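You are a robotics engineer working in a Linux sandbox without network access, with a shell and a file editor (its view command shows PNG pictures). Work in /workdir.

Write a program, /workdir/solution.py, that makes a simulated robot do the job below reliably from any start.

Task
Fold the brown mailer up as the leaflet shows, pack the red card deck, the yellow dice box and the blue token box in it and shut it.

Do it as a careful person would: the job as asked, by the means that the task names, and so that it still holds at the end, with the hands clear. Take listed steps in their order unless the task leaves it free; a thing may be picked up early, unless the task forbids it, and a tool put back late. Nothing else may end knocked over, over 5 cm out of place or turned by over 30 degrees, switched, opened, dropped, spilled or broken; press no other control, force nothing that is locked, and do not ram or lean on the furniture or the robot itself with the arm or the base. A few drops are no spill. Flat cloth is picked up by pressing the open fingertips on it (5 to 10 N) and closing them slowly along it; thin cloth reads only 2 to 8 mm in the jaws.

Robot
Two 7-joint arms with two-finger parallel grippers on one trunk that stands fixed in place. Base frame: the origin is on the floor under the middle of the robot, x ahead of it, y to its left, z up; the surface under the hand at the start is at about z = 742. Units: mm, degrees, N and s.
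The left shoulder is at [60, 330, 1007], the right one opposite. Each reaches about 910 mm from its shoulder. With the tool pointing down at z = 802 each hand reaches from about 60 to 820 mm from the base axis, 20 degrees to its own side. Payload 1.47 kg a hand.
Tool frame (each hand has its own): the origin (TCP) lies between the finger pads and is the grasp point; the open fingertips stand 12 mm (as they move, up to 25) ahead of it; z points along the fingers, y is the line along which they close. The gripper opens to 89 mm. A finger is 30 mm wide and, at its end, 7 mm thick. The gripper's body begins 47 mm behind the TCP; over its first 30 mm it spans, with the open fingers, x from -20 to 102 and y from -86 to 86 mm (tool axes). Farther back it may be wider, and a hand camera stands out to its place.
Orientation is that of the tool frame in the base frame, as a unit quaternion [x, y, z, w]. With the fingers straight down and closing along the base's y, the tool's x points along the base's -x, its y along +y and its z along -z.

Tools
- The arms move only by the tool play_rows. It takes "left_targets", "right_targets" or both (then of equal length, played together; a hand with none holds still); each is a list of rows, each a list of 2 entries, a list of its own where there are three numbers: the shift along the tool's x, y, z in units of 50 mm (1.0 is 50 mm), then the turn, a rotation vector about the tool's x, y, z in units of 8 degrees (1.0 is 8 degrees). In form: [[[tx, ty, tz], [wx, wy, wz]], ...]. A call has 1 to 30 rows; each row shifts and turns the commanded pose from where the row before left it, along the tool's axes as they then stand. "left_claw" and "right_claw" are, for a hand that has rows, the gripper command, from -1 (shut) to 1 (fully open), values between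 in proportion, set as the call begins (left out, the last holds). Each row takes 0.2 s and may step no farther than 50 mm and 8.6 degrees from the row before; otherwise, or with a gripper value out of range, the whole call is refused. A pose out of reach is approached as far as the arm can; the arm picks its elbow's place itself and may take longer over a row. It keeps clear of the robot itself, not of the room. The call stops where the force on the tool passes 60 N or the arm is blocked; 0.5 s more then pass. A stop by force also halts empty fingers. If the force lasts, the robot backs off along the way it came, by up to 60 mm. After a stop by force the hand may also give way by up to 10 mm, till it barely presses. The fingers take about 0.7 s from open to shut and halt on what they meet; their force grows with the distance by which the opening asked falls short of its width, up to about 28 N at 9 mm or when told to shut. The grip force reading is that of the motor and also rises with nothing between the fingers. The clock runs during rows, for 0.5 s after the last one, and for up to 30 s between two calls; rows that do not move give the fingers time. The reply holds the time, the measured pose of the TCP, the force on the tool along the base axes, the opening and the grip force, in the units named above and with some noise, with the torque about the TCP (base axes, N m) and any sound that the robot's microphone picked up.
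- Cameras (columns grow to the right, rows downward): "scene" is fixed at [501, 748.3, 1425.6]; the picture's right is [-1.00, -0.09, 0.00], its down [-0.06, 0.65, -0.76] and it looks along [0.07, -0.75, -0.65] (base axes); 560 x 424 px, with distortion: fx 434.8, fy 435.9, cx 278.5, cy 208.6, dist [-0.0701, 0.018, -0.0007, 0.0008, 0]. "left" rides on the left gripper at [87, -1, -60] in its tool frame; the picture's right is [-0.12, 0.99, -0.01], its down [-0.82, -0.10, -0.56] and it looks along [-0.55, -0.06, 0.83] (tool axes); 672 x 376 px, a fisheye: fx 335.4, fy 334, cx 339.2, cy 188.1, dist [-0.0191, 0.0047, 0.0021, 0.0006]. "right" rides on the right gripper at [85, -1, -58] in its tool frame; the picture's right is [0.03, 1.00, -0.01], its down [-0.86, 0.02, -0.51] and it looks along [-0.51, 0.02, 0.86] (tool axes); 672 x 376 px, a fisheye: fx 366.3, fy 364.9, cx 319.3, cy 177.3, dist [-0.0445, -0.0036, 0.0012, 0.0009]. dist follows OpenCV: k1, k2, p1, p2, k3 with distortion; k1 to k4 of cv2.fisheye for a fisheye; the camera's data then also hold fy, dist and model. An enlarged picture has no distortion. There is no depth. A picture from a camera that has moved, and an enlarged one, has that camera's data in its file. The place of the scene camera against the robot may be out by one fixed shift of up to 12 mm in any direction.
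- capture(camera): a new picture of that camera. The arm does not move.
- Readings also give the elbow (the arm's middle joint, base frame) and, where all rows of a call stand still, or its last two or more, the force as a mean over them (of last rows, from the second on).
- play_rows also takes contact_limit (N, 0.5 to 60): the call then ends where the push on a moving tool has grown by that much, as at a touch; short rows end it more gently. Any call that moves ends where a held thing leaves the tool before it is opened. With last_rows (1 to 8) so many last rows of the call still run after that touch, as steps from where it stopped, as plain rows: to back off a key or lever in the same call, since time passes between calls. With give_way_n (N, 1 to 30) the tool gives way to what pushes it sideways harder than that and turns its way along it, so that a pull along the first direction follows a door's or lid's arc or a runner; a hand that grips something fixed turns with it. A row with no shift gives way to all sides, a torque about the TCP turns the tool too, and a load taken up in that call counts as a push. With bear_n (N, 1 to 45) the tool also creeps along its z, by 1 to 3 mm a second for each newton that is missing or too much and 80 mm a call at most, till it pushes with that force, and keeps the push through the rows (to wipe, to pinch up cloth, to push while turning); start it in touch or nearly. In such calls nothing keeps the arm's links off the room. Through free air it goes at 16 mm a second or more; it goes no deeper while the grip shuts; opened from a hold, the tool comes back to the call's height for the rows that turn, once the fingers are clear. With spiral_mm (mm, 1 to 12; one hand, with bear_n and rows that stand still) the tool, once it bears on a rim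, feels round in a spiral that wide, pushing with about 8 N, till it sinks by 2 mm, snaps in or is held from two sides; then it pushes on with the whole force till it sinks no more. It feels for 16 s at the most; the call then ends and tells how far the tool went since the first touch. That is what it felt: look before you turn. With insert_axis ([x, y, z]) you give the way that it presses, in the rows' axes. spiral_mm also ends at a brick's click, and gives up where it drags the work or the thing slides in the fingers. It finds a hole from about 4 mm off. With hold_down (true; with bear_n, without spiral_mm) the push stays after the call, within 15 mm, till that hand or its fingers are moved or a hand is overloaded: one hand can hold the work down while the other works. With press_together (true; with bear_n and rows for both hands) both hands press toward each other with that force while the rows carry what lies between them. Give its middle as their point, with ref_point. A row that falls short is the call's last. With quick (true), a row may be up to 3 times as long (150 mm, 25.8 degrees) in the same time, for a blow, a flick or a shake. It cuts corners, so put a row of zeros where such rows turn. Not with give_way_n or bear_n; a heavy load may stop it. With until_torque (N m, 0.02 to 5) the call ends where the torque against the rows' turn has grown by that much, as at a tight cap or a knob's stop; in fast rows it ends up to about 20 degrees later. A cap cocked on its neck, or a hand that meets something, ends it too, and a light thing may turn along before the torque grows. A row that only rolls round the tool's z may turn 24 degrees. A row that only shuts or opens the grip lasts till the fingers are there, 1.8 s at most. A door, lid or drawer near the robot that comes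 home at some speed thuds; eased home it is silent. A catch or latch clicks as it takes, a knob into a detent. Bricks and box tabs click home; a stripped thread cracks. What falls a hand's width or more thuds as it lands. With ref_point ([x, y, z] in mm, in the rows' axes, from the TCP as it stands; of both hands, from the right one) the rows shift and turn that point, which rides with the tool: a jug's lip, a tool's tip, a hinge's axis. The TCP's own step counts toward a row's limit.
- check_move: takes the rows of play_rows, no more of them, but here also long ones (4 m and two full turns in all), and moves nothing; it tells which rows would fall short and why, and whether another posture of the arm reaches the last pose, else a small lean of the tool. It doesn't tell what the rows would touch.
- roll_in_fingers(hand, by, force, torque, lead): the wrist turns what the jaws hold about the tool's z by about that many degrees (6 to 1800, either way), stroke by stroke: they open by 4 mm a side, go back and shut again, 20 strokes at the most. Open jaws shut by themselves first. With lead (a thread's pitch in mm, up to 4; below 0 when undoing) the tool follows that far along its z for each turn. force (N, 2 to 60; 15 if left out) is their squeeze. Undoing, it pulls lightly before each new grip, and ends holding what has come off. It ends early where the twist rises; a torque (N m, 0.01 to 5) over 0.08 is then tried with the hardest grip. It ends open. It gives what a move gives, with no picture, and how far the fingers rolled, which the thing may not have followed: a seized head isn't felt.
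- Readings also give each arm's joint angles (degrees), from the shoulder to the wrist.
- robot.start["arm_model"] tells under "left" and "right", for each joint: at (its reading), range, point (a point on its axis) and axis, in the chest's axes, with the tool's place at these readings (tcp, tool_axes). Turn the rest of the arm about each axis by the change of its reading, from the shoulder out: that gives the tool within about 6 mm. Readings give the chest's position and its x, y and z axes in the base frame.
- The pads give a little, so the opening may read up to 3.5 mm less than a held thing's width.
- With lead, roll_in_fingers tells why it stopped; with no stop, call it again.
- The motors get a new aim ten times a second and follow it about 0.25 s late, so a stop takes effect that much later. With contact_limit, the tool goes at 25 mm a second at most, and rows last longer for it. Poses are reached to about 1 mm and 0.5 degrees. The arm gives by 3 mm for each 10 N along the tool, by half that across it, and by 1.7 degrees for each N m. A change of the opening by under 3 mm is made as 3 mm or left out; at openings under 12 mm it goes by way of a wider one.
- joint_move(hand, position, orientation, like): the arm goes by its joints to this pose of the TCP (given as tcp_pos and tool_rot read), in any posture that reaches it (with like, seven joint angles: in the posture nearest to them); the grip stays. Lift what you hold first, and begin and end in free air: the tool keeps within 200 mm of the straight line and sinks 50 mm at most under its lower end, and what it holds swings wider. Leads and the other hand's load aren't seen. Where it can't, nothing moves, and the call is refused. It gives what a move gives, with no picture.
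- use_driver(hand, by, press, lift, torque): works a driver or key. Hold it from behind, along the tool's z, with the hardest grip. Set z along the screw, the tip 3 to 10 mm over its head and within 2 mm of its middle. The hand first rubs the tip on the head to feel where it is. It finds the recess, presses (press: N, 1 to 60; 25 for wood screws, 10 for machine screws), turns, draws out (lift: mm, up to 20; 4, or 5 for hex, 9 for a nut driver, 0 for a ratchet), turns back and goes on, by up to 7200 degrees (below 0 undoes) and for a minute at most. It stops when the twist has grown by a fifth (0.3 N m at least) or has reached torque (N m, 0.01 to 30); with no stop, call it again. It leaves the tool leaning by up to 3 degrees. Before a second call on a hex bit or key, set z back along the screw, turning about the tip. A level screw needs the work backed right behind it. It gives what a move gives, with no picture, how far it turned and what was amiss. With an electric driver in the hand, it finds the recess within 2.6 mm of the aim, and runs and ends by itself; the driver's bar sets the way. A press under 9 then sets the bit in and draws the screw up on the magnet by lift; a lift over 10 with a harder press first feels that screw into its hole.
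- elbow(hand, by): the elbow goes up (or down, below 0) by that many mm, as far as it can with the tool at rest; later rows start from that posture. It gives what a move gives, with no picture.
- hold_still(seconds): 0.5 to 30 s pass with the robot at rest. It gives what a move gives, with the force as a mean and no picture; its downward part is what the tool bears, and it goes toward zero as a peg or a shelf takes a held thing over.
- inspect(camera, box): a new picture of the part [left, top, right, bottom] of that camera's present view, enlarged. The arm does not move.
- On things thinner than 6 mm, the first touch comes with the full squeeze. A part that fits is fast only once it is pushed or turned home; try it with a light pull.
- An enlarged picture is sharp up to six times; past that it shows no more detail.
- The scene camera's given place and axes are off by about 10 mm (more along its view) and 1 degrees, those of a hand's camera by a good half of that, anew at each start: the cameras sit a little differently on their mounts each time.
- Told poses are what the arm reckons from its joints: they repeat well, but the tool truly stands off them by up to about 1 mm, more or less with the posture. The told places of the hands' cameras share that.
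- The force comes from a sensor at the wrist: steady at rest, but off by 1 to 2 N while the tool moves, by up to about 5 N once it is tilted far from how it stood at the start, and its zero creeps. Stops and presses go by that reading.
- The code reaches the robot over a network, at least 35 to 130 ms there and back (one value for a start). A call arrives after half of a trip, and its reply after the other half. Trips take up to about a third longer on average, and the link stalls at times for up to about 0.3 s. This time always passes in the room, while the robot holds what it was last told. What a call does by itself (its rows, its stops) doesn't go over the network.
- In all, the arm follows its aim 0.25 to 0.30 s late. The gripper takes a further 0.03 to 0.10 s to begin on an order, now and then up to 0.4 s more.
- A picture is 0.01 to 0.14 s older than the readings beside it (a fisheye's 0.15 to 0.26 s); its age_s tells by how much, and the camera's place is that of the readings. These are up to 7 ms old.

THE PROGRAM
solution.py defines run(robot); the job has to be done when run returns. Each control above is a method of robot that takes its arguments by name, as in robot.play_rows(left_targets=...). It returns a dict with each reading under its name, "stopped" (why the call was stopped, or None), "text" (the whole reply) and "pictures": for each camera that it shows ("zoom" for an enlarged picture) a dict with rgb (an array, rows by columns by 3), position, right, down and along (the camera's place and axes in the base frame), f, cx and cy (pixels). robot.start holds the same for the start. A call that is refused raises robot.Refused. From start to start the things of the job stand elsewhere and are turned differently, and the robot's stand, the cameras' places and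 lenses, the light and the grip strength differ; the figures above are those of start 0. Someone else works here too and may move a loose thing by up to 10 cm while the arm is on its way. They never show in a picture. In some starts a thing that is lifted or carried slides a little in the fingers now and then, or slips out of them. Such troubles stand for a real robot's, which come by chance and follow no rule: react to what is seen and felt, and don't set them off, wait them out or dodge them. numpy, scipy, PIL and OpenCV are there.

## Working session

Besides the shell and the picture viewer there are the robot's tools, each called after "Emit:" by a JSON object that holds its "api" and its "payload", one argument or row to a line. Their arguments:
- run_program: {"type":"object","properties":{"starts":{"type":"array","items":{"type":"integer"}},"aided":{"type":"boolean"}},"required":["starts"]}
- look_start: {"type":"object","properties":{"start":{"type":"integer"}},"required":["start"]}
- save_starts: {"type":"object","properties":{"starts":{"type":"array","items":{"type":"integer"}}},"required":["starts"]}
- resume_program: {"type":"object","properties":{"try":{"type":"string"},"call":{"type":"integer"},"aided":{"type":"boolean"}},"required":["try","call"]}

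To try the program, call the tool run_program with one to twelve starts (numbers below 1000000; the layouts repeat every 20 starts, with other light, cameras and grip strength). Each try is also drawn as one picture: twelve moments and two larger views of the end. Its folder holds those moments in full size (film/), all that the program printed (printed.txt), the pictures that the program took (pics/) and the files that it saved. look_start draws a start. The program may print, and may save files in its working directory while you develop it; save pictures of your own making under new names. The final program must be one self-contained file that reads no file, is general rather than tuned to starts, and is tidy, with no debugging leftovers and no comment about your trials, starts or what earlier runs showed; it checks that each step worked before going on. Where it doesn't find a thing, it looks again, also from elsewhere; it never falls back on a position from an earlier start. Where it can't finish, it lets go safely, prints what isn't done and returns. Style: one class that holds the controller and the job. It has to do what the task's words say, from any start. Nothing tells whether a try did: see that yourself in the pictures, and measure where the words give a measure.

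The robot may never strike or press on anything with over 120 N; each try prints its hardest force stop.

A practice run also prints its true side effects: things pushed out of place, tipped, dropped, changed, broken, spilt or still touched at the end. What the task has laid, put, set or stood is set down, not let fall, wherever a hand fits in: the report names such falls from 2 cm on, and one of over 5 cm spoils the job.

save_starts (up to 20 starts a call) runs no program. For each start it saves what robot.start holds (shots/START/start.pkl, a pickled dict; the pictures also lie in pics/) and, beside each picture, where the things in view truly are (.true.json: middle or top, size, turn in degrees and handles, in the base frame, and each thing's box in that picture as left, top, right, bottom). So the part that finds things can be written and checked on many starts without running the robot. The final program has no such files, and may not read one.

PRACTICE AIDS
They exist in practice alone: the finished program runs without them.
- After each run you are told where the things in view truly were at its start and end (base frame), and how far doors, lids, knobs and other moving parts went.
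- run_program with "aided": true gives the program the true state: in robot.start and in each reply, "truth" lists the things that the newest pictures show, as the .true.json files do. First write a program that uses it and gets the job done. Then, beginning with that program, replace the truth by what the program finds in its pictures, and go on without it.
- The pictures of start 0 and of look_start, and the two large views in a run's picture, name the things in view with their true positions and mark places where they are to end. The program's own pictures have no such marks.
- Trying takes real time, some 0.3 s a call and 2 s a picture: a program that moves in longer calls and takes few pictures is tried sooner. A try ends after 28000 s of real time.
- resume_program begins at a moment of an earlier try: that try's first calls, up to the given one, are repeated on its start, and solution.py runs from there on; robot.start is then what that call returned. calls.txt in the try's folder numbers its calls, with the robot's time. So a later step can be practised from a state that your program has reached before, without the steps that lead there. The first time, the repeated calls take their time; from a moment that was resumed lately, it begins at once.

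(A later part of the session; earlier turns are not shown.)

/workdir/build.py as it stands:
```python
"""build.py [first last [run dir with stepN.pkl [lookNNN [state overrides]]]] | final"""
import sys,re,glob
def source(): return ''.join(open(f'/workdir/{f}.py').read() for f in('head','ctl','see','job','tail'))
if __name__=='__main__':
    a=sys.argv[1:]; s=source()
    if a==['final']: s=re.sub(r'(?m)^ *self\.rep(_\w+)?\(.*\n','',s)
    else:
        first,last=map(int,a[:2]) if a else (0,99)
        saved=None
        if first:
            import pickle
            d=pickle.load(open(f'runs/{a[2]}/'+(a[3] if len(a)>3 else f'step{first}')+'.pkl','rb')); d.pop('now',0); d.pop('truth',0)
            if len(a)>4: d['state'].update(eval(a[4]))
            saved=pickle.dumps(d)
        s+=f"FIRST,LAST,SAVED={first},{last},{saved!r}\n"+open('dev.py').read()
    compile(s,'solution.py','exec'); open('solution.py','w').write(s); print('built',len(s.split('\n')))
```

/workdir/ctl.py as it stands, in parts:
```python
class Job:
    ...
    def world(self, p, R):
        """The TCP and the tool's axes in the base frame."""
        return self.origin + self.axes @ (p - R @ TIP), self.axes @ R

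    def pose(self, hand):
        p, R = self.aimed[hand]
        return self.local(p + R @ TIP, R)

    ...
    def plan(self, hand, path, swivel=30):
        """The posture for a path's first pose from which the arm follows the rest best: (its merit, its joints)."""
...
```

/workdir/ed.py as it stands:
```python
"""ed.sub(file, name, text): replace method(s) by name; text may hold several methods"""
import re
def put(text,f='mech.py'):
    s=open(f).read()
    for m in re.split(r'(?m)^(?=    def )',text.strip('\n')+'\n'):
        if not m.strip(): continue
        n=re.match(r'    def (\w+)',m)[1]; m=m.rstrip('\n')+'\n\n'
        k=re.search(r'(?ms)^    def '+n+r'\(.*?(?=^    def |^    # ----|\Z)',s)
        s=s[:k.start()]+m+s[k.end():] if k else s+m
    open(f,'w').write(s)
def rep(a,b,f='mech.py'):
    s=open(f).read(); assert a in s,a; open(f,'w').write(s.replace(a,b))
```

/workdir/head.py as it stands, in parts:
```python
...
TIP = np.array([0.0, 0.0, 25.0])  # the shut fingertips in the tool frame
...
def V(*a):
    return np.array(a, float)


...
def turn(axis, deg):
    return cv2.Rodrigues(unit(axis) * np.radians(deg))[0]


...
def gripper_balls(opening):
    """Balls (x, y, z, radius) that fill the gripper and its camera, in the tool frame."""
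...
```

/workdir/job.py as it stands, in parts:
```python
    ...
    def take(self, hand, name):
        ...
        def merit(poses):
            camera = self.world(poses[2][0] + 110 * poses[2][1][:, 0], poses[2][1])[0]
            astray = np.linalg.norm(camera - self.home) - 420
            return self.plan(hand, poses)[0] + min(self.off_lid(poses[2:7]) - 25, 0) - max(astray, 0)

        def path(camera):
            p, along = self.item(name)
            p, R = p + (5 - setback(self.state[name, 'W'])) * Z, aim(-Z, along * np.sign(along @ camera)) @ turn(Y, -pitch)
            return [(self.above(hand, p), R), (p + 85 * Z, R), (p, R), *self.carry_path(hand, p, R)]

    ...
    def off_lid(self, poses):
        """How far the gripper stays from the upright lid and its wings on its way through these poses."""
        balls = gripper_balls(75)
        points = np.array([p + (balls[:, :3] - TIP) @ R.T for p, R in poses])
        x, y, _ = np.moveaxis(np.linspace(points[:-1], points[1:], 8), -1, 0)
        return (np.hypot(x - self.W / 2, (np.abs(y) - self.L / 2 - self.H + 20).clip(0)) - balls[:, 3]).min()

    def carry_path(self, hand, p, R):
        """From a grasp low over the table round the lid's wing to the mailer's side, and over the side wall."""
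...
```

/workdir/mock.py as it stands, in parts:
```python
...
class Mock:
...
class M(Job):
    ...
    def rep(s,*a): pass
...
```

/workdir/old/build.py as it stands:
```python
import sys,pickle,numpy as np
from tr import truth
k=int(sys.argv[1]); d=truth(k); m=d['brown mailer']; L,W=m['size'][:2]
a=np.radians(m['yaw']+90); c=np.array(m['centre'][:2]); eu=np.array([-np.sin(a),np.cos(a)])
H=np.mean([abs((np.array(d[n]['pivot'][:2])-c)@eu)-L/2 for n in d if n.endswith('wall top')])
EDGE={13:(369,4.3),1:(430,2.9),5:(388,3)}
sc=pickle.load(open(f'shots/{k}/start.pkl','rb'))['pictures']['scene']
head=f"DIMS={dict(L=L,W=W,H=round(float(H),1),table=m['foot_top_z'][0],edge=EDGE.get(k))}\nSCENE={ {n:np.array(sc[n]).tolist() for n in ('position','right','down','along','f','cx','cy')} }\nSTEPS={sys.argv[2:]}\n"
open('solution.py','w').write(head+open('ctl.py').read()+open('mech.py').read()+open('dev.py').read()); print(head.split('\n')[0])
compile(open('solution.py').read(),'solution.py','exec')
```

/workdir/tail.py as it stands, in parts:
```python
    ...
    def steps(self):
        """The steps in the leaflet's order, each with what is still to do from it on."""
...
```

```bash
cd /workdir && grep -n "def off_lid\|def carry_path\|astray\|near = " job.py && grep -n "93, 0, -70" head.py && cat > t60.py <<'EOF'
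import mock,sys
from mock import *
for k in eval(sys.argv[1]):
    r=Mock(k); s=r.job=M(r)
    orig=s.lay_in
    def li(hand,name):
        p,R=s.pose(hand); path=s.carry_path(hand,p,R)
        print(k,name[:3],hand,p,'cam',R[:2,0]*10,'wide',round(hand*path[2][0][1]-s.L/2),'off',[round(s.off_lid(path[i:i+2])) for i in range(5)],'L/2',round(s.L/2))
        orig(hand,name)
    s.lay_in=li
    for i,(what,step) in enumerate(s.steps()):
        r.step=what
        if i<=10: step()
EOF
OMP_NUM_THREADS=1 timeout 560 python3 t60.py "[6,9,17,19,7]"
```

```text
302:            R, near = turn(Z, f * spin), 12 * (end > 0)
607:            astray = np.linalg.norm(camera - self.home) - 420
608:            return self.plan(hand, poses)[0] + min(self.off_lid(poses[2:7]) - 25, 0) - max(astray, 0)
637:    def off_lid(self, poses):
644:    def carry_path(self, hand, p, R):
98:            ((0, 0, -135, 42), (0, 0, -265, 42)), ((93, 0, -70, 21), (35, 0, -118, 9))]
6 red -1 [  -1. -495.    1.] cam [-4.  9.] wide 100 off [251, 45, 45, 62, 57] L/2 98
6 yel 1 [ 14. 260.   4.] cam [ 9. -3.] wide 140 off [63, 32, 36, 49, 57] L/2 98
6 blu -1 [-146. -460.    3.] cam [ 9. -4.] wide 120 off [294, 41, 30, 42, 57] L/2 98
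9 red 1 [182. 309.   1.] cam [-3. -9.] wide 140 off [91, 30, 43, 56, 51] L/2 96
9 yel -1 [  25. -364.    4.] cam [8. 5.] wide 160 off [147, 54, 32, 45, 51] L/2 96
9 blu -1 [ 217. -237.    2.] cam [4. 9.] wide 200 off [101, 44, 42, 50, 48] L/2 96
17 red 1 [135. 380.   1.] cam [  1. -10.] wide 140 off [131, 37, 34, 48, 43] L/2 104
17 yel -1 [   5. -260.    4.] cam [-1. 10.] wide 140 off [34, 34, 38, 55, 50] L/2 104
17 blu -1 [ 135. -275.    3.] cam [-10.   2.] wide 160 off [76, 31, 54, 48, 43] L/2 104
19 red -1 [   2. -495.    2.] cam [ 9. -4.] wide 140 off [276, 57, 32, 42, 57] L/2 94
19 yel 1 [ 12. 255.   4.] cam [  2. -10.] wide 200 off [8, 34, 51, 59, 57] L/2 94
19 blu -1 [ 132. -395.    2.] cam [10.  0.] wide 140 off [180, 48, 33, 46, 57] L/2 94
7 red -1 [ 117. -336.    2.] cam [9. 3.] wide 120 off [124, 34, 33, 50, 57] L/2 94
7 yel 1 [135. 339.   4.] cam [-5. -9.] wide 120 off [92, 35, 49, 62, 57] L/2 94
7 blu -1 [ 205. -201.    3.] cam [-9.  3.] wide 160 off [40, 38, 60, 50, 45] L/2 94
```

```bash
cd /workdir && cat > e61.py <<'EOF'
import ed
f='job.py'
ed.put('''
    def off_lid(self, poses):
        """How far the gripper stays from the upright lid and its wings in these poses."""
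        balls = gripper_balls(75)
        x, y, _ = np.array([p + (balls[:, :3] - TIP) @ R.T for p, R in poses]).T
        return (np.hypot(x - self.W / 2, (np.abs(y) - self.L / 2 - self.H + 20).clip(0)).T - balls[:, 3]).min()

    def carry_path(self, hand, p, R):
        """From a grasp low over the table round the lid's wing to the mailer's side, and over the side wall."""
        def poses(points):
            return [(V(x, hand * (self.L / 2 + y), z), turn(Z, -hand * spin * f) @ R) for x, y, z, f in points]

        low, high, out = p[2] + 28, p[2] + self.H + 10, hand * p[1] - self.L / 2
        spin = np.degrees(np.arctan2(-hand * R[1, 0], -R[0, 0]))
        spin = (spin + 45) % 360 - 45  # the camera swings to the front by way of the inner side
        for wide in range(100, 221, 20):
            way = V((p[0], out, low, 0), (p[0], max(wide, out), low, 0), (-25, wide, low, 0.6), (-25, 90, low, 0.85),
                    (-25, 45, high, 0.92), (-20, -self.L / 2, high, 1), (0, -self.L / 2, high, 1))
            if self.off_lid(poses(np.vstack(np.linspace(way[1:3], way[2:4], 12)))) > 25:
                break
        return poses(way)
''',f)
ed.rep("self.off_lid(poses[2:7]) - 25","self.off_lid(poses[2:3]) - 25",f)
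EOF
python3 e61.py && OMP_NUM_THREADS=1 timeout 560 python3 mock.py "range(20)" 10 | grep -v "front_wall\|ear\.\|sing" ; OMP_NUM_THREADS=1 timeout 300 python3 t60.py "[6,9,17,19]"
```

```text
190 slide.go Rcard -3 right lid wing r12 n=1 [17]
382 start_back_wall.move Ldis -5  n=1 [19]
529 straddle.go arms -1  n=1 [11]
675 lower.go Lcard -3 front wall r18 n=1 [8]
675 lower.go Rcard -1 front wall r18 n=1 [19]
6 red -1 [  -1. -495.    1.] cam [-4.  9.] wide 100 off [251, 45, 45, 62, 57] L/2 98
6 yel 1 [ 14. 260.   4.] cam [ 9. -3.] wide 200 off [63, 91, 49, 49, 57] L/2 98
6 blu -1 [-146. -460.    3.] cam [ 9. -4.] wide 140 off [294, 60, 42, 42, 57] L/2 98
9 red 1 [182. 309.   1.] cam [-3. -9.] wide 140 off [91, 43, 43, 56, 51] L/2 96
9 yel -1 [  25. -364.    4.] cam [8. 5.] wide 140 off [147, 36, 36, 45, 51] L/2 96
9 blu -1 [ 217. -237.    2.] cam [4. 9.] wide 200 off [101, 85, 50, 50, 48] L/2 96
17 red 1 [135. 380.   1.] cam [-1. 10.] wide 220 off [202, 65, 22, 22, 42] L/2 104
17 yel -1 [   5. -260.    4.] cam [-1. 10.] wide 140 off [34, 34, 39, 55, 50] L/2 104
17 blu -1 [ 135. -275.    3.] cam [-10.   2.] wide 160 off [76, 70, 54, 48, 43] L/2 104
19 red -1 [   2. -495.    2.] cam [ 9. -4.] wide 140 off [276, 57, 42, 42, 57] L/2 94
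19 yel 1 [ 12. 255.   4.] cam [  2. -10.] wide 200 off [8, 34, 59, 59, 57] L/2 94
19 blu -1 [ 132. -395.    2.] cam [10.  0.] wide 160 off [180, 66, 46, 46, 57] L/2 94
```

```bash
cd /workdir && cat > e62.py <<'EOF'
import ed
f='job.py'
ed.rep("""            camera = self.world(poses[2][0] + 110 * poses[2][1][:, 0], poses[2][1])[0]
            astray = np.linalg.norm(camera - self.home) - 420
            return self.plan(hand, poses)[0] + min(self.off_lid(poses[2:3]) - 25, 0) - max(astray, 0)
""","""            p, R = poses[2]
            astray = np.linalg.norm(self.world(p + 110 * R[:, 0], R)[0] - self.home) - 420  # the camera, among other things
            detour = abs(poses[5][0][1]) / 20
            return self.plan(hand, poses)[0] + min(self.off_lid([(p, R)]) - 25, 0) - max(astray, 0) - detour
""",f)
EOF
python3 e62.py && OMP_NUM_THREADS=1 timeout 560 python3 mock.py "range(20)" 10 | grep -v "front_wall\|ear\.\|sing" ; OMP_NUM_THREADS=1 timeout 300 python3 t60.py "[6,17,19]"; python3 build.py
```

```text
190 slide.go Rcard -3 right lid wing r12 n=1 [17]
382 start_back_wall.move Ldis -5  n=1 [19]
529 straddle.go arms -1  n=1 [11]
676 lower.go Lcard -3 front wall r18 n=1 [8]
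676 lower.go Rcard -1 front wall r18 n=1 [19]
6 red -1 [  -1. -495.    1.] cam [-4.  9.] wide 100 off [251, 45, 45, 62, 57] L/2 98
6 yel 1 [ 14. 260.   4.] cam [ 9. -3.] wide 200 off [63, 91, 49, 49, 57] L/2 98
6 blu -1 [-146. -460.    3.] cam [-9.  4.] wide 100 off [298, 68, 68, 62, 57] L/2 98
17 red 1 [135. 380.   1.] cam [  1. -10.] wide 140 off [131, 37, 37, 48, 43] L/2 104
17 yel -1 [   5. -260.    4.] cam [-1. 10.] wide 140 off [34, 34, 39, 55, 50] L/2 104
17 blu -1 [ 135. -275.    3.] cam [-10.   2.] wide 160 off [76, 70, 54, 48, 43] L/2 104
19 red -1 [   2. -495.    2.] cam [-9.  4.] wide 100 off [272, 66, 66, 62, 57] L/2 94
19 yel 1 [ 12. 255.   4.] cam [  2. -10.] wide 200 off [8, 34, 59, 59, 57] L/2 94
19 blu -1 [ 132. -395.    2.] cam [10.  0.] wide 160 off [180, 66, 46, 46, 57] L/2 94
built 1577
```

Emit:
{"api": "run_program", "payload": {
  "starts": [9,10,11,2,14,16,18,19],
  "aided": true
}}

```text
start 9: the program ran to its end; ended at 832 s after 573 calls; force stops 0; side effects: none; picture: runs/058_start9/film.png
truly, at the start (base frame, mm): brown mailer middle [496.0, -46.0, 733.0], turned -61.0 degrees; red card deck middle [672.0, 263.0, 739.0], turned 72.0 degrees; brown mailer inside top [500.0, -44.0, 734.0], turned -61.0 degrees; yellow dice box middle [515.0, -329.0, 739.0], turned -148.0 degrees; blue token box middle [707.0, -283.0, 739.0], turned 68.0 degrees; brown mailer left outer wall middle [431.0, 71.0, 733.0], turned to -0.0 degrees (shut 90.0, open 0.0); brown mailer left wall top middle [411.0, 107.0, 733.0], turned to 0.0 degrees (shut 90.0, open 0.0); brown mailer left back ear middle [519.0, 102.0, 733.0], turned to 0.0 degrees (shut 90.0, open 0.0); brown mailer left inner wall middle [391.0, 141.0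, 733.0], turned to 0.0 degrees (shut 90.0, open 0.0); brown mailer left front ear middle [358.0, 12.0, 733.0], turned to -0.0 degrees (shut 90.0, open 0.0); brown mailer left lid wing middle [602.0, 143.0, 733.0], turned to 0.0 degrees (shut 90.0, open 0.0); brown mailer back wall middle [578.0, 0.0, 733.0], turned to -0.0 degrees (shut 90.0, open 0.0); brown mailer front wall middle [415.0, -92.0, 733.0], turned to -0.0 degrees (shut 90.0, open 0.0); brown mailer lid middle [658.0, 44.0, 733.0], turned to -0.0 degrees (shut 90.0, open 0.0); brown mailer right front ear middle [474.0, -195.0, 733.0], turned to -0.0 degrees (shut 90.0, open 0.0); brown mailer right back ear middle [634.0, -105.0, 733.0], turned to 0.0 degrees (shut 90.0, open 0.0)
truly, at the end (base frame, mm): brown mailer right wall top middle [490.0, -142.0, 807.0], turned to 88.8 degrees (shut 90.0, open 0.0); brown mailer left wall top middle [487.0, 46.0, 808.0], turned to 86.2 degrees (shut 90.0, open 0.0); brown mailer right lid wing middle [490.0, -131.0, 780.0], turned to 95.0 degrees (shut 90.0, open 0.0); brown mailer left lid wing middle [487.0, 35.0, 780.0], turned to 95.9 degrees (shut 90.0, open 0.0); brown mailer right outer wall middle [490.0, -145.0, 770.0], turned to 89.6 degrees (shut 90.0, open 0.0); brown mailer left outer wall middle [487.0, 49.0, 770.0], turned to 89.6 degrees (shut 90.0, open 0.0); brown mailer right inner wall middle [490.0, -138.0, 771.0], turned to 90.7 degrees (shut 90.0, open 0.0); brown mailer left inner wall middle [487.0, 42.0, 771.0], turned to 93.2 degrees (shut 90.0, open 0.0); brown mailer lid middle [489.0, -48.0, 808.0], turned to 88.3 degrees (shut 90.0, open 0.0); brown mailer tuck flap middle [435.0, -49.0, 775.0], turned to 91.4 degrees (shut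 90.0, open 0.0); brown mailer front wall middle [432.0, -49.0, 770.0], turned to 89.3 degrees (shut 90.0, open 0.0); brown mailer back wall middle [544.0, -47.0, 770.0], turned to 91.0 degrees (shut 90.0, open 0.0)
truly, parts that move: brown mailer left outer wall turns from 90 (shut) to 0 (open) degrees: -0 at the start, -0 to 90.3 on the way, 89.6 at the end; brown mailer left wall top turns from 90 (shut) to 0 (open) degrees: 0 at the start, 0 to 98.2 on the way, 86.2 at the end; brown mailer left back ear turns from 90 (shut) to 0 (open) degrees: 0 at the start, -76.5 to 149.8 on the way, 90.1 at the end; brown mailer left inner wall turns from 90 (shut) to 0 (open) degrees: 0 at the start, 0 to 109 on the way, 93.2 at the end; brown mailer left front ear turns from 90 (shut) to 0 (open) degrees: -0 at the start, -78.9 to 153.9 on the way, 89.5 at the end; brown mailer left lid wing turns from 90 (shut) to 0 (open) degrees: 0 at the start, -4.7 to 163.7 on the way, 95.9 at the end; brown mailer back wall turns from 90 (shut) to 0 (open) degrees: -0 at the start, -0 to 162.2 on the way, 91 at the end; brown mailer front wall turns from 90 (shut) to 0 (open) degrees: -0 at the start, -0 to 161.9 on the way, 89.3 at the end
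cpu 36

start 10: the program ran to its end; ended at 1073 s after 718 calls; force stops 0; side effects: none; picture: runs/058_start10/film.png
truly, at the start (base frame, mm): brown mailer middle [478.0, -56.0, 750.0], turned -97.0 degrees; red card deck middle [624.0, 282.0, 756.0], turned 87.0 degrees; brown mailer inside top [482.0, -56.0, 752.0], turned -97.0 degrees; yellow dice box middle [506.0, -480.0, 756.0], turned -95.0 degrees; blue token box middle [625.0, -348.0, 757.0], turned -141.0 degrees; brown mailer left front ear middle [407.0, 79.0, 750.0], turned to -0.0 degrees (shut 90.0, open 0.0); brown mailer left outer wall middle [494.0, 82.0, 750.0], turned to -0.0 degrees (shut 90.0, open 0.0); brown mailer left wall top middle [499.0, 119.0, 750.0], turned to 0.0 degrees (shut 90.0, open 0.0); brown mailer front wall middle [391.0, -46.0, 750.0], turned to -0.0 degrees (shut 90.0, open 0.0); brown mailer left inner wall middle [503.0, 155.0, 750.0], turned to 0.0 degrees (shut 90.0, open 0.0); brown mailer right inner wall middle [454.0, -267.0, 750.0], turned to 0.0 degrees (shut 90.0, open 0.0); brown mailer right wall top middle [458.0, -230.0, 750.0], turned to 0.0 degrees (shut 90.0, open 0.0); brown mailer right front ear middle [378.0, -170.0, 750.0], turned to -0.0 degrees (shut 90.0, open 0.0); brown mailer right outer wall middle [463.0, -193.0, 750.0], turned to -0.0 degrees (shut 90.0, open 0.0); brown mailer left back ear middle [579.0, 59.0, 750.0], turned to 0.0 degrees (shut 90.0, open 0.0); brown mailer back wall middle [566.0, -66.0, 750.0], turned to -0.0 degrees (shut 90.0, open 0.0)
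truly, at the end (base frame, mm): brown mailer right wall top middle [491.0, -184.0, 818.0], turned to 92.8 degrees (shut 90.0, open 0.0); brown mailer left wall top middle [487.0, 19.0, 818.0], turned to 86.7 degrees (shut 90.0, open 0.0); brown mailer right lid wing middle [491.0, -173.0, 794.0], turned to 95.4 degrees (shut 90.0, open 0.0); brown mailer left lid wing middle [488.0, 8.0, 794.0], turned to 95.2 degrees (shut 90.0, open 0.0); brown mailer right outer wall middle [491.0, -187.0, 784.0], turned to 89.6 degrees (shut 90.0, open 0.0); brown mailer left outer wall middle [487.0, 22.0, 784.0], turned to 89.6 degrees (shut 90.0, open 0.0); brown mailer right inner wall middle [491.0, -180.0, 784.0], turned to 86.6 degrees (shut 90.0, open 0.0); brown mailer left inner wall middle [487.0, 15.0, 785.0], turned to 92.7 degrees (shut 90.0, open 0.0); brown mailer lid middle [490.0, -83.0, 818.0], turned to 88.8 degrees (shut 90.0, open 0.0); brown mailer tuck flap middle [438.0, -84.0, 788.0], turned to 90.8 degrees (shut 90.0, open 0.0); brown mailer front wall middle [435.0, -84.0, 784.0], turned to 89.4 degrees (shut 90.0, open 0.0); brown mailer back wall middle [543.0, -82.0, 784.0], turned to 90.7 degrees (shut 90.0, open 0.0)
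truly, parts that move: brown mailer left front ear turns from 90 (shut) to 0 (open) degrees: -0 at the start, -78.9 to 153.5 on the way, 89.5 at the end; brown mailer left outer wall turns from 90 (shut) to 0 (open) degrees: -0 at the start, -0.2 to 90.4 on the way, 89.6 at the end; brown mailer left wall top turns from 90 (shut) to 0 (open) degrees: 0 at the start, 0 to 98.5 on the way, 86.7 at the end; brown mailer front wall turns from 90 (shut) to 0 (open) degrees: -0 at the start, -0 to 161.9 on the way, 89.4 at the end; brown mailer left inner wall turns from 90 (shut) to 0 (open) degrees: 0 at the start, -0.1 to 109.5 on the way, 92.7 at the end; brown mailer right inner wall turns from 90 (shut) to 0 (open) degrees: 0 at the start, 0 to 109.3 on the way, 86.6 at the end; brown mailer right wall top turns from 90 (shut) to 0 (open) degrees: 0 at the start, -0.2 to 98.3 on the way, 92.8 at the end; brown mailer right front ear turns from 90 (shut) to 0 (open) degrees: -0 at the start, -78.9 to 156.1 on the way, 89.5 at the end
TROUBLE 13 shutting the lid the lid does not stay shut
cpu 40

start 11: the program ran to its end; ended at 896 s after 620 calls; force stops 0; side effects: none; picture: runs/058_start11/film.png
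truly, at the start (base frame, mm): brown mailer middle [588.0, -18.0, 738.0], turned -118.0 degrees; red card deck middle [704.0, 298.0, 744.0], turned 112.0 degrees; brown mailer inside top [591.0, -20.0, 739.0], turned -118.0 degrees; yellow dice box middle [849.0, -301.0, 744.0], turned 179.0 degrees; blue token box middle [671.0, -403.0, 745.0], turned 51.0 degrees; brown mailer left front ear middle [565.0, 125.0, 738.0], turned to -0.0 degrees (shut 90.0, open 0.0); brown mailer front wall middle [509.0, 24.0, 738.0], turned to 0.0 degrees (shut 90.0, open 0.0); brown mailer right inner wall middle [490.0, -201.0, 738.0], turned to 0.0 degrees (shut 90.0, open 0.0); brown mailer right wall top middle [508.0, -167.0, 738.0], turned to 0.0 degrees (shut 90.0, open 0.0); brown mailer left outer wall middle [649.0, 97.0, 738.0], turned to -0.0 degrees (shut 90.0, open 0.0); brown mailer right outer wall middle [527.0, -133.0, 738.0], turned to -0.0 degrees (shut 90.0, open 0.0); brown mailer right front ear middle [456.0, -78.0, 738.0], turned to -0.0 degrees (shut 90.0, open 0.0); brown mailer left wall top middle [668.0, 131.0, 738.0], turned to 0.0 degrees (shut 90.0, open 0.0); brown mailer left inner wall middle [686.0, 165.0, 738.0], turned to 0.0 degrees (shut 90.0, open 0.0); brown mailer right back ear middle [612.0, -161.0, 738.0], turned to 0.0 degrees (shut 90.0, open 0.0); brown mailer left back ear middle [720.0, 42.0, 738.0], turned to 0.0 degrees (shut 90.0, open 0.0)
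truly, at the end (base frame, mm): brown mailer left wall top middle [532.0, 74.0, 809.0], turned to 87.1 degrees (shut 90.0, open 0.0); brown mailer right wall top middle [534.0, -108.0, 810.0], turned to 84.5 degrees (shut 90.0, open 0.0); brown mailer left lid wing middle [533.0, 64.0, 783.0], turned to 94.2 degrees (shut 90.0, open 0.0); brown mailer right lid wing middle [534.0, -98.0, 783.0], turned to 93.9 degrees (shut 90.0, open 0.0); brown mailer left outer wall middle [532.0, 77.0, 774.0], turned to 89.6 degrees (shut 90.0, open 0.0); brown mailer right outer wall middle [534.0, -112.0, 774.0], turned to 89.6 degrees (shut 90.0, open 0.0); brown mailer left inner wall middle [532.0, 70.0, 774.0], turned to 92.3 degrees (shut 90.0, open 0.0); brown mailer right inner wall middle [534.0, -104.0, 775.0], turned to 94.9 degrees (shut 90.0, open 0.0); brown mailer lid middle [533.0, -17.0, 810.0], turned to 88.3 degrees (shut 90.0, open 0.0); brown mailer tuck flap middle [482.0, -18.0, 778.0], turned to 91.4 degrees (shut 90.0, open 0.0); brown mailer front wall middle [479.0, -18.0, 773.0], turned to 89.2 degrees (shut 90.0, open 0.0); brown mailer back wall middle [586.0, -16.0, 774.0], turned to 91.1 degrees (shut 90.0, open 0.0); paperback middle [565.0, -568.0, 825.0], turned -95.0 degrees
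truly, parts that move: brown mailer left front ear turns from 90 (shut) to 0 (open) degrees: -0 at the start, -78.9 to 157.3 on the way, 89.5 at the end; brown mailer front wall turns from 90 (shut) to 0 (open) degrees: 0 at the start, 0 to 161.7 on the way, 89.2 at the end; brown mailer right inner wall turns from 90 (shut) to 0 (open) degrees: 0 at the start, 0 to 109.7 on the way, 94.9 at the end; brown mailer right wall top turns from 90 (shut) to 0 (open) degrees: 0 at the start, -0.2 to 98.2 on the way, 84.5 at the end; brown mailer left outer wall turns from 90 (shut) to 0 (open) degrees: -0 at the start, -0.3 to 90.4 on the way, 89.6 at the end; brown mailer right outer wall turns from 90 (shut) to 0 (open) degrees: -0 at the start, -0 to 90.4 on the way, 89.6 at the end; brown mailer right front ear turns from 90 (shut) to 0 (open) degrees: -0 at the start, -78.9 to 155.5 on the way, 89.5 at the end; brown mailer left wall top turns from 90 (shut) to 0 (open) degrees: 0 at the start, -0.1 to 98.3 on the way, 87.1 at the end
cpu 40

start 2: the program ran to its end; ended at 760 s after 504 calls; force stops 0; side effects: none; picture: runs/058_start2/film.png
truly, at the start (base frame, mm): brown mailer middle [563.0, 63.0, 735.0], turned -58.0 degrees; red card deck middle [647.0, -353.0, 742.0], turned 108.0 degrees; brown mailer inside top [567.0, 65.0, 737.0], turned -58.0 degrees; yellow dice box middle [644.0, -247.0, 742.0], turned 19.0 degrees; blue token box middle [672.0, 356.0, 742.0], turned -144.0 degrees; brown mailer right front ear middle [555.0, -92.0, 735.0], turned to -0.0 degrees (shut 90.0, open 0.0); brown mailer left wall top middle [471.0, 209.0, 735.0], turned to 0.0 degrees (shut 90.0, open 0.0); brown mailer left inner wall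 middle [452.0, 239.0, 735.0], turned to 0.0 degrees (shut 90.0, open 0.0); brown mailer left outer wall middle [490.0, 179.0, 735.0], turned to -0.0 degrees (shut 90.0, open 0.0); brown mailer left front ear middle [420.0, 122.0, 735.0], turned to -0.0 degrees (shut 90.0, open 0.0); brown mailer right wall top middle [656.0, -84.0, 735.0], turned to 0.0 degrees (shut 90.0, open 0.0); brown mailer right inner wall middle [675.0, -114.0, 735.0], turned to 0.0 degrees (shut 90.0, open 0.0); brown mailer right outer wall middle [636.0, -53.0, 735.0], turned to -0.0 degrees (shut 90.0, open 0.0); brown mailer front wall middle [487.0, 14.0, 735.0], turned to 0.0 degrees (shut 90.0, open 0.0); brown mailer left back ear middle [572.0, 217.0, 735.0], turned to 0.0 degrees (shut 90.0, open 0.0); brown mailer back wall middle [640.0, 111.0, 735.0], turned to -0.0 degrees (shut 90.0, open 0.0)
truly, at the end (base frame, mm): brown mailer right wall top middle [514.0, -37.0, 801.0], turned to 86.3 degrees (shut 90.0, open 0.0); brown mailer left wall top middle [514.0, 165.0, 801.0], turned to 86.8 degrees (shut 90.0, open 0.0); brown mailer right lid wing middle [515.0, -26.0, 778.0], turned to 95.3 degrees (shut 90.0, open 0.0); brown mailer left lid wing middle [514.0, 155.0, 778.0], turned to 93.6 degrees (shut 90.0, open 0.0); brown mailer right outer wall middle [514.0, -40.0, 768.0], turned to 89.6 degrees (shut 90.0, open 0.0); brown mailer left outer wall middle [514.0, 168.0, 768.0], turned to 89.6 degrees (shut 90.0, open 0.0); brown mailer right inner wall middle [514.0, -33.0, 769.0], turned to 93.0 degrees (shut 90.0, open 0.0); brown mailer left inner wall middle [514.0, 161.0, 769.0], turned to 92.6 degrees (shut 90.0, open 0.0); brown mailer lid middle [514.0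, 64.0, 802.0], turned to 88.2 degrees (shut 90.0, open 0.0); brown mailer tuck flap middle [459.0, 64.0, 773.0], turned to 91.4 degrees (shut 90.0, open 0.0); brown mailer front wall middle [456.0, 64.0, 768.0], turned to 89.2 degrees (shut 90.0, open 0.0); brown mailer back wall middle [572.0, 64.0, 768.0], turned to 91.1 degrees (shut 90.0, open 0.0)
truly, parts that move: brown mailer right front ear turns from 90 (shut) to 0 (open) degrees: -0 at the start, -78.9 to 158.3 on the way, 89.5 at the end; brown mailer left wall top turns from 90 (shut) to 0 (open) degrees: 0 at the start, 0 to 98.2 on the way, 86.8 at the end; brown mailer left inner wall turns from 90 (shut) to 0 (open) degrees: 0 at the start, -0.1 to 109.4 on the way, 92.6 at the end; brown mailer left outer wall turns from 90 (shut) to 0 (open) degrees: -0 at the start, -0 to 90.4 on the way, 89.6 at the end; brown mailer left front ear turns from 90 (shut) to 0 (open) degrees: -0 at the start, -78.9 to 155 on the way, 89.5 at the end; brown mailer right wall top turns from 90 (shut) to 0 (open) degrees: 0 at the start, -0.2 to 98.5 on the way, 86.3 at the end; brown mailer right inner wall turns from 90 (shut) to 0 (open) degrees: 0 at the start, 0 to 109.1 on the way, 93 at the end; brown mailer right outer wall turns from 90 (shut) to 0 (open) degrees: -0 at the start, -0 to 90.4 on the way, 89.6 at the end
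cpu 28

start 14: the program ran to its end; ended at 814 s after 549 calls; force stops 3, the hardest at 88 N; side effects: none; picture: runs/058_start14/film.png
truly, at the start (base frame, mm): brown mailer middle [512.0, 91.0, 736.0], turned -64.0 degrees; red card deck middle [676.0, 393.0, 743.0], turned -78.0 degrees; brown mailer inside top [516.0, 93.0, 738.0], turned -64.0 degrees; yellow dice box middle [473.0, -287.0, 742.0], turned 3.0 degrees; blue token box middle [684.0, -297.0, 743.0], turned -49.0 degrees; brown mailer right front ear middle [485.0, -54.0, 736.0], turned to -0.0 degrees (shut 90.0, open 0.0); brown mailer right wall top middle [589.0, -65.0, 736.0], turned to 0.0 degrees (shut 90.0, open 0.0); brown mailer right outer wall middle [572.0, -29.0, 736.0], turned to -0.0 degrees (shut 90.0, open 0.0); brown mailer right inner wall middle [607.0, -100.0, 736.0], turned to 0.0 degrees (shut 90.0, open 0.0); brown mailer front wall middle [432.0, 51.0, 736.0], turned to -0.0 degrees (shut 90.0, open 0.0); brown mailer left outer wall middle [453.0, 211.0, 736.0], turned to -0.0 degrees (shut 90.0, open 0.0); brown mailer left wall top middle [436.0, 247.0, 736.0], turned to 0.0 degrees (shut 90.0, open 0.0); brown mailer left front ear middle [380.0, 158.0, 736.0], turned to -0.0 degrees (shut 90.0, open 0.0); brown mailer left inner wall middle [418.0, 282.0, 736.0], turned to 0.0 degrees (shut 90.0, open 0.0); brown mailer left back ear middle [540.0, 237.0, 736.0], turned to 0.0 degrees (shut 90.0, open 0.0); brown mailer right back ear middle [645.0, 24.0, 736.0], turned to 0.0 degrees (shut 90.0, open 0.0)
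truly, at the end (base frame, mm): brown mailer middle [480.0, 72.0, 736.0], turned -88.0 degrees; red card deck middle [485.0, 70.0, 746.0], turned -177.0 degrees; brown mailer inside top [484.0, 72.0, 738.0], turned -88.0 degrees; yellow dice box middle [487.0, 72.0, 761.0], turned 1.0 degrees; blue token box middle [484.0, 64.0, 777.0], turned -3.0 degrees; brown mailer left lid wing middle [494.0, 165.0, 856.0], turned to 75.6 degrees (shut 90.0, open 0.0); brown mailer tuck flap middle [482.0, 72.0, 919.0], turned to 67.7 degrees (shut 90.0, open 0.0); brown mailer right lid wing middle [498.0, -11.0, 856.0], turned to 95.4 degrees (shut 90.0, open 0.0); brown mailer left wall top middle [476.0, 212.0, 798.0], turned to 48.0 degrees (shut 90.0, open 0.0); brown mailer left inner wall middle [477.0, 176.0, 807.0], turned to 69.2 degrees (shut 90.0, open 0.0); brown mailer right wall top middle [484.0, -66.0, 800.0], turned to 37.2 degrees (shut 90.0, open 0.0); brown mailer right inner wall middle [483.0, -30.0, 808.0], turned to 79.7 degrees (shut 90.0, open 0.0); brown mailer lid middle [522.0, 73.0, 861.0], turned to 7.3 degrees (shut 90.0, open 0.0); brown mailer left front ear middle [448.0, 165.0, 771.0], turned to 89.8 degrees (shut 90.0, open 0.0); brown mailer left outer wall middle [477.0, 191.0, 766.0], turned to 53.4 degrees (shut 90.0, open 0.0); brown mailer right front ear middle [453.0, -23.0, 771.0], turned to 90.8 degrees (shut 90.0, open 0.0)
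truly, parts that move: brown mailer right front ear turns from 90 (shut) to 0 (open) degrees: -0 at the start, -78.9 to 155.9 on the way, 90.8 at the end; brown mailer right wall top turns from 90 (shut) to 0 (open) degrees: 0 at the start, -0.2 to 98.5 on the way, 37.2 at the end; brown mailer right outer wall turns from 90 (shut) to 0 (open) degrees: -0 at the start, -0 to 90.3 on the way, 56.3 at the end; brown mailer right inner wall turns from 90 (shut) to 0 (open) degrees: 0 at the start, 0 to 109.7 on the way, 79.7 at the end; brown mailer front wall turns from 90 (shut) to 0 (open) degrees: -0 at the start, -0 to 161.9 on the way, 89.6 at the end; brown mailer left outer wall turns from 90 (shut) to 0 (open) degrees: -0 at the start, -0.1 to 90.3 on the way, 53.4 at the end; brown mailer left wall top turns from 90 (shut) to 0 (open) degrees: 0 at the start, 0 to 98.3 on the way, 48 at the end; brown mailer left front ear turns from 90 (shut) to 0 (open) degrees: -0 at the start, -78.9 to 154.5 on the way, 89.8 at the end
TROUBLE 13 shutting the lid the mailer is not to be seen
cpu 39

start 16: the program ran to its end; ended at 1255 s after 886 calls; force stops 3, the hardest at 82 N; side effects: none; picture: runs/058_start16/film.png
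truly, at the start (base frame, mm): brown mailer middle [499.0, -126.0, 736.0], turned -89.0 degrees; red card deck middle [664.0, 124.0, 743.0], turned 80.0 degrees; brown mailer inside top [503.0, -126.0, 738.0], turned -89.0 degrees; yellow dice box middle [532.0, -520.0, 743.0], turned -47.0 degrees; blue token box middle [397.0, -498.0, 743.0], turned 50.0 degrees; brown mailer left outer wall middle [496.0, 10.0, 736.0], turned to -0.0 degrees (shut 90.0, open 0.0); brown mailer left wall top middle [496.0, 51.0, 736.0], turned to 0.0 degrees (shut 90.0, open 0.0); brown mailer left front ear middle [402.0, -6.0, 736.0], turned to -0.0 degrees (shut 90.0, open 0.0); brown mailer left inner wall middle [495.0, 91.0, 736.0], turned to 0.0 degrees (shut 90.0, open 0.0); brown mailer left back ear middle [592.0, -3.0, 736.0], turned to 0.0 degrees (shut 90.0, open 0.0); brown mailer front wall middle [403.0, -128.0, 736.0], turned to -0.0 degrees (shut 90.0, open 0.0); brown mailer back wall middle [596.0, -124.0, 736.0], turned to -0.0 degrees (shut 90.0, open 0.0); brown mailer left lid wing middle [688.0, -7.0, 736.0], turned to 0.0 degrees (shut 90.0, open 0.0); brown mailer right front ear middle [406.0, -249.0, 736.0], turned to -0.0 degrees (shut 90.0, open 0.0); brown mailer right inner wall middle [503.0, -343.0, 736.0], turned to 0.0 degrees (shut 90.0, open 0.0); brown mailer right wall top middle [502.0, -303.0, 736.0], turned to 0.0 degrees (shut 90.0, open 0.0)
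truly, at the end (base frame, mm): brown mailer middle [479.0, -89.0, 736.0], turned -86.0 degrees; red card deck middle [486.0, -94.0, 746.0], turned -2.0 degrees; brown mailer inside top [483.0, -89.0, 738.0], turned -86.0 degrees; yellow dice box middle [486.0, -97.0, 763.0], turned -6.0 degrees; blue token box middle [480.0, -98.0, 779.0], turned 172.0 degrees; brown mailer right lid wing middle [505.0, -174.0, 864.0], turned to 92.6 degrees (shut 90.0, open 0.0); brown mailer tuck flap middle [493.0, -88.0, 946.0], turned to 43.7 degrees (shut 90.0, open 0.0); brown mailer right inner wall middle [486.0, -197.0, 808.0], turned to 67.5 degrees (shut 90.0, open 0.0); brown mailer right wall top middle [489.0, -234.0, 798.0], turned to 50.4 degrees (shut 90.0, open 0.0); brown mailer lid middle [527.0, -86.0, 868.0], turned to 5.9 degrees (shut 90.0, open 0.0); brown mailer left lid wing middle [494.0, 1.0, 864.0], turned to 85.3 degrees (shut 90.0, open 0.0); brown mailer right outer wall middle [487.0, -211.0, 766.0], turned to 51.3 degrees (shut 90.0, open 0.0); brown mailer right front ear middle [453.0, -188.0, 773.0], turned to 87.2 degrees (shut 90.0, open 0.0); brown mailer right back ear middle [517.0, -183.0, 771.0], turned to 88.3 degrees (shut 90.0, open 0.0); brown mailer left inner wall middle [472.0, 14.0, 810.0], turned to 76.4 degrees (shut 90.0, open 0.0); brown mailer left wall top middle [470.0, 51.0, 802.0], turned to 39.9 degrees (shut 90.0, open 0.0)
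truly, parts that move: brown mailer left outer wall turns from 90 (shut) to 0 (open) degrees: -0 at the start, -0.4 to 90.3 on the way, 55.4 at the end; brown mailer left wall top turns from 90 (shut) to 0 (open) degrees: 0 at the start, 0 to 98.5 on the way, 39.9 at the end; brown mailer left front ear turns from 90 (shut) to 0 (open) degrees: -0 at the start, -78.9 to 155 on the way, 89.7 at the end; brown mailer left inner wall turns from 90 (shut) to 0 (open) degrees: 0 at the start, 0 to 109.7 on the way, 76.4 at the end; brown mailer left back ear turns from 90 (shut) to 0 (open) degrees: 0 at the start, -77.7 to 146.8 on the way, 88.4 at the end; brown mailer front wall turns from 90 (shut) to 0 (open) degrees: -0 at the start, -0 to 162 on the way, 89.6 at the end; brown mailer back wall turns from 90 (shut) to 0 (open) degrees: -0 at the start, -0 to 162.3 on the way, 92.1 at the end; brown mailer left lid wing turns from 90 (shut) to 0 (open) degrees: 0 at the start, -4.7 to 161.2 on the way, 85.3 at the end
TROUBLE 13 shutting the lid the mailer is not where it was to be held
cpu 70

start 18: the program ran to its end; ended at 717 s after 487 calls; force stops 1, the hardest at 60 N; side effects: none; picture: runs/058_start18/film.png
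truly, at the start (base frame, mm): brown mailer middle [564.0, 108.0, 740.0], turned -107.0 degrees; red card deck middle [704.0, 424.0, 746.0], turned -142.0 degrees; brown mailer inside top [568.0, 107.0, 742.0], turned -107.0 degrees; yellow dice box middle [573.0, -216.0, 747.0], turned -112.0 degrees; blue token box middle [714.0, -284.0, 748.0], turned -47.0 degrees; brown mailer front wall middle [478.0, 134.0, 740.0], turned to 0.0 degrees (shut 90.0, open 0.0); brown mailer left front ear middle [514.0, 252.0, 740.0], turned to -0.0 degrees (shut 90.0, open 0.0); brown mailer right front ear middle [443.0, 16.0, 740.0], turned to -0.0 degrees (shut 90.0, open 0.0); brown mailer left outer wall middle [604.0, 240.0, 740.0], turned to -0.0 degrees (shut 90.0, open 0.0); brown mailer right inner wall middle [503.0, -97.0, 740.0], turned to 0.0 degrees (shut 90.0, open 0.0); brown mailer left wall top middle [615.0, 277.0, 740.0], turned to 0.0 degrees (shut 90.0, open 0.0); brown mailer right outer wall middle [525.0, -24.0, 740.0], turned to -0.0 degrees (shut 90.0, open 0.0); brown mailer right wall top middle [514.0, -61.0, 740.0], turned to 0.0 degrees (shut 90.0, open 0.0); brown mailer back wall middle [651.0, 82.0, 740.0], turned to -0.0 degrees (shut 90.0, open 0.0); brown mailer left inner wall middle [626.0, 314.0, 740.0], turned to 0.0 degrees (shut 90.0, open 0.0); brown mailer left back ear middle [685.0, 200.0, 740.0], turned to 0.0 degrees (shut 90.0, open 0.0)
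truly, at the end (base frame, mm): brown mailer right wall top middle [529.0, 7.0, 812.0], turned to 87.5 degrees (shut 90.0, open 0.0); brown mailer left wall top middle [524.0, 204.0, 812.0], turned to 86.7 degrees (shut 90.0, open 0.0); brown mailer right lid wing middle [529.0, 18.0, 786.0], turned to 95.1 degrees (shut 90.0, open 0.0); brown mailer left lid wing middle [524.0, 194.0, 786.0], turned to 95.4 degrees (shut 90.0, open 0.0); brown mailer right outer wall middle [529.0, 4.0, 776.0], turned to 89.6 degrees (shut 90.0, open 0.0); brown mailer left outer wall middle [524.0, 208.0, 776.0], turned to 89.6 degrees (shut 90.0, open 0.0); brown mailer right inner wall middle [529.0, 11.0, 777.0], turned to 91.9 degrees (shut 90.0, open 0.0); brown mailer left inner wall middle [524.0, 201.0, 777.0], turned to 92.7 degrees (shut 90.0, open 0.0); brown mailer lid middle [527.0, 106.0, 812.0], turned to 88.0 degrees (shut 90.0, open 0.0); brown mailer tuck flap middle [474.0, 104.0, 781.0], turned to 91.6 degrees (shut 90.0, open 0.0); brown mailer front wall middle [471.0, 104.0, 776.0], turned to 89.3 degrees (shut 90.0, open 0.0); brown mailer back wall middle [581.0, 107.0, 776.0], turned to 91.1 degrees (shut 90.0, open 0.0)
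truly, parts that move: brown mailer front wall turns from 90 (shut) to 0 (open) degrees: 0 at the start, 0 to 156.7 on the way, 89.3 at the end; brown mailer left front ear turns from 90 (shut) to 0 (open) degrees: -0 at the start, -65.2 to 154.6 on the way, 89.5 at the end; brown mailer right front ear turns from 90 (shut) to 0 (open) degrees: -0 at the start, -65.2 to 154.2 on the way, 89.5 at the end; brown mailer left outer wall turns from 90 (shut) to 0 (open) degrees: -0 at the start, -0.5 to 90.4 on the way, 89.6 at the end; brown mailer right inner wall turns from 90 (shut) to 0 (open) degrees: 0 at the start, 0 to 109.5 on the way, 91.9 at the end; brown mailer left wall top turns from 90 (shut) to 0 (open) degrees: 0 at the start, 0 to 98.3 on the way, 86.7 at the end; brown mailer right outer wall turns from 90 (shut) to 0 (open) degrees: -0 at the start, -0 to 90.3 on the way, 89.6 at the end; brown mailer right wall top turns from 90 (shut) to 0 (open) degrees: 0 at the start, -0.2 to 98.2 on the way, 87.5 at the end
cpu 28

start 19: the program ran to its end; ended at 784 s after 518 calls; force stops 0; side effects: my noodles was pushed out of place; picture: runs/058_start19/film.png
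truly, at the start (base frame, mm): brown mailer middle [480.0, -239.0, 733.0], turned -85.0 degrees; red card deck middle [524.0, -528.0, 739.0], turned 156.0 degrees; brown mailer inside top [484.0, -238.0, 735.0], turned -85.0 degrees; yellow dice box middle [637.0, 132.0, 739.0], turned -77.0 degrees; blue token box middle [623.0, -437.0, 740.0], turned -178.0 degrees; brown mailer left inner wall middle [462.0, -30.0, 733.0], turned to 0.0 degrees (shut 90.0, open 0.0); brown mailer left wall top middle [465.0, -69.0, 733.0], turned to 0.0 degrees (shut 90.0, open 0.0); brown mailer left outer wall middle [469.0, -108.0, 733.0], turned to 0.0 degrees (shut 90.0, open 0.0); brown mailer right inner wall middle [497.0, -447.0, 733.0], turned to 0.0 degrees (shut 90.0, open 0.0); brown mailer right wall top middle [494.0, -409.0, 733.0], turned to 0.0 degrees (shut 90.0, open 0.0); brown mailer right front ear middle [393.0, -365.0, 733.0], turned to -0.0 degrees (shut 90.0, open 0.0); brown mailer right outer wall middle [490.0, -369.0, 733.0], turned to 0.0 degrees (shut 90.0, open 0.0); brown mailer left back ear middle [566.0, -112.0, 733.0], turned to 0.0 degrees (shut 90.0, open 0.0); brown mailer left front ear middle [373.0, -129.0, 733.0], turned to -0.0 degrees (shut 90.0, open 0.0); brown mailer right back ear middle [586.0, -349.0, 733.0], turned to 0.0 degrees (shut 90.0, open 0.0); brown mailer left lid wing middle [664.0, -113.0, 733.0], turned to 0.0 degrees (shut 90.0, open 0.0)
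truly, at the end (base frame, mm): brown mailer right wall top middle [516.0, -165.0, 806.0], turned to 87.3 degrees (shut 90.0, open 0.0); brown mailer left wall top middle [519.0, 18.0, 806.0], turned to 89.2 degrees (shut 90.0, open 0.0); brown mailer right lid wing middle [517.0, -155.0, 779.0], turned to 94.1 degrees (shut 90.0, open 0.0); brown mailer left lid wing middle [519.0, 7.0, 779.0], turned to 95.0 degrees (shut 90.0, open 0.0); brown mailer right outer wall middle [516.0, -168.0, 770.0], turned to 89.6 degrees (shut 90.0, open 0.0); brown mailer right inner wall middle [516.0, -161.0, 770.0], turned to 92.1 degrees (shut 90.0, open 0.0); brown mailer left outer wall middle [519.0, 21.0, 770.0], turned to 89.6 degrees (shut 90.0, open 0.0); brown mailer left inner wall middle [519.0, 14.0, 770.0], turned to 90.2 degrees (shut 90.0, open 0.0); brown mailer lid middle [518.0, -73.0, 806.0], turned to 88.4 degrees (shut 90.0, open 0.0); brown mailer tuck flap middle [458.0, -73.0, 774.0], turned to 91.3 degrees (shut 90.0, open 0.0); brown mailer front wall middle [455.0, -73.0, 769.0], turned to 89.3 degrees (shut 90.0, open 0.0); brown mailer back wall middle [579.0, -74.0, 770.0], turned to 91.0 degrees (shut 90.0, open 0.0); energy drink can middle [666.0, 301.0, 793.0], turned 159.0 degrees
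truly, parts that move: brown mailer left inner wall turns from 90 (shut) to 0 (open) degrees: 0 at the start, 0 to 109.2 on the way, 90.2 at the end; brown mailer left wall top turns from 90 (shut) to 0 (open) degrees: 0 at the start, 0 to 98.1 on the way, 89.2 at the end; brown mailer left outer wall turns from 90 (shut) to 0 (open) degrees: 0 at the start, -0.5 to 90.4 on the way, 89.6 at the end; brown mailer right inner wall turns from 90 (shut) to 0 (open) degrees: 0 at the start, 0 to 109.1 on the way, 92.1 at the end; brown mailer right wall top turns from 90 (shut) to 0 (open) degrees: 0 at the start, -0.2 to 98.2 on the way, 87.3 at the end; brown mailer right front ear turns from 90 (shut) to 0 (open) degrees: -0 at the start, -78.9 to 155.2 on the way, 89.5 at the end; brown mailer right outer wall turns from 90 (shut) to 0 (open) degrees: 0 at the start, -0.1 to 90.3 on the way, 89.6 at the end; brown mailer left back ear turns from 90 (shut) to 0 (open) degrees: 0 at the start, -61.4 to 148 on the way, 89.6 at the end
cpu 31
```

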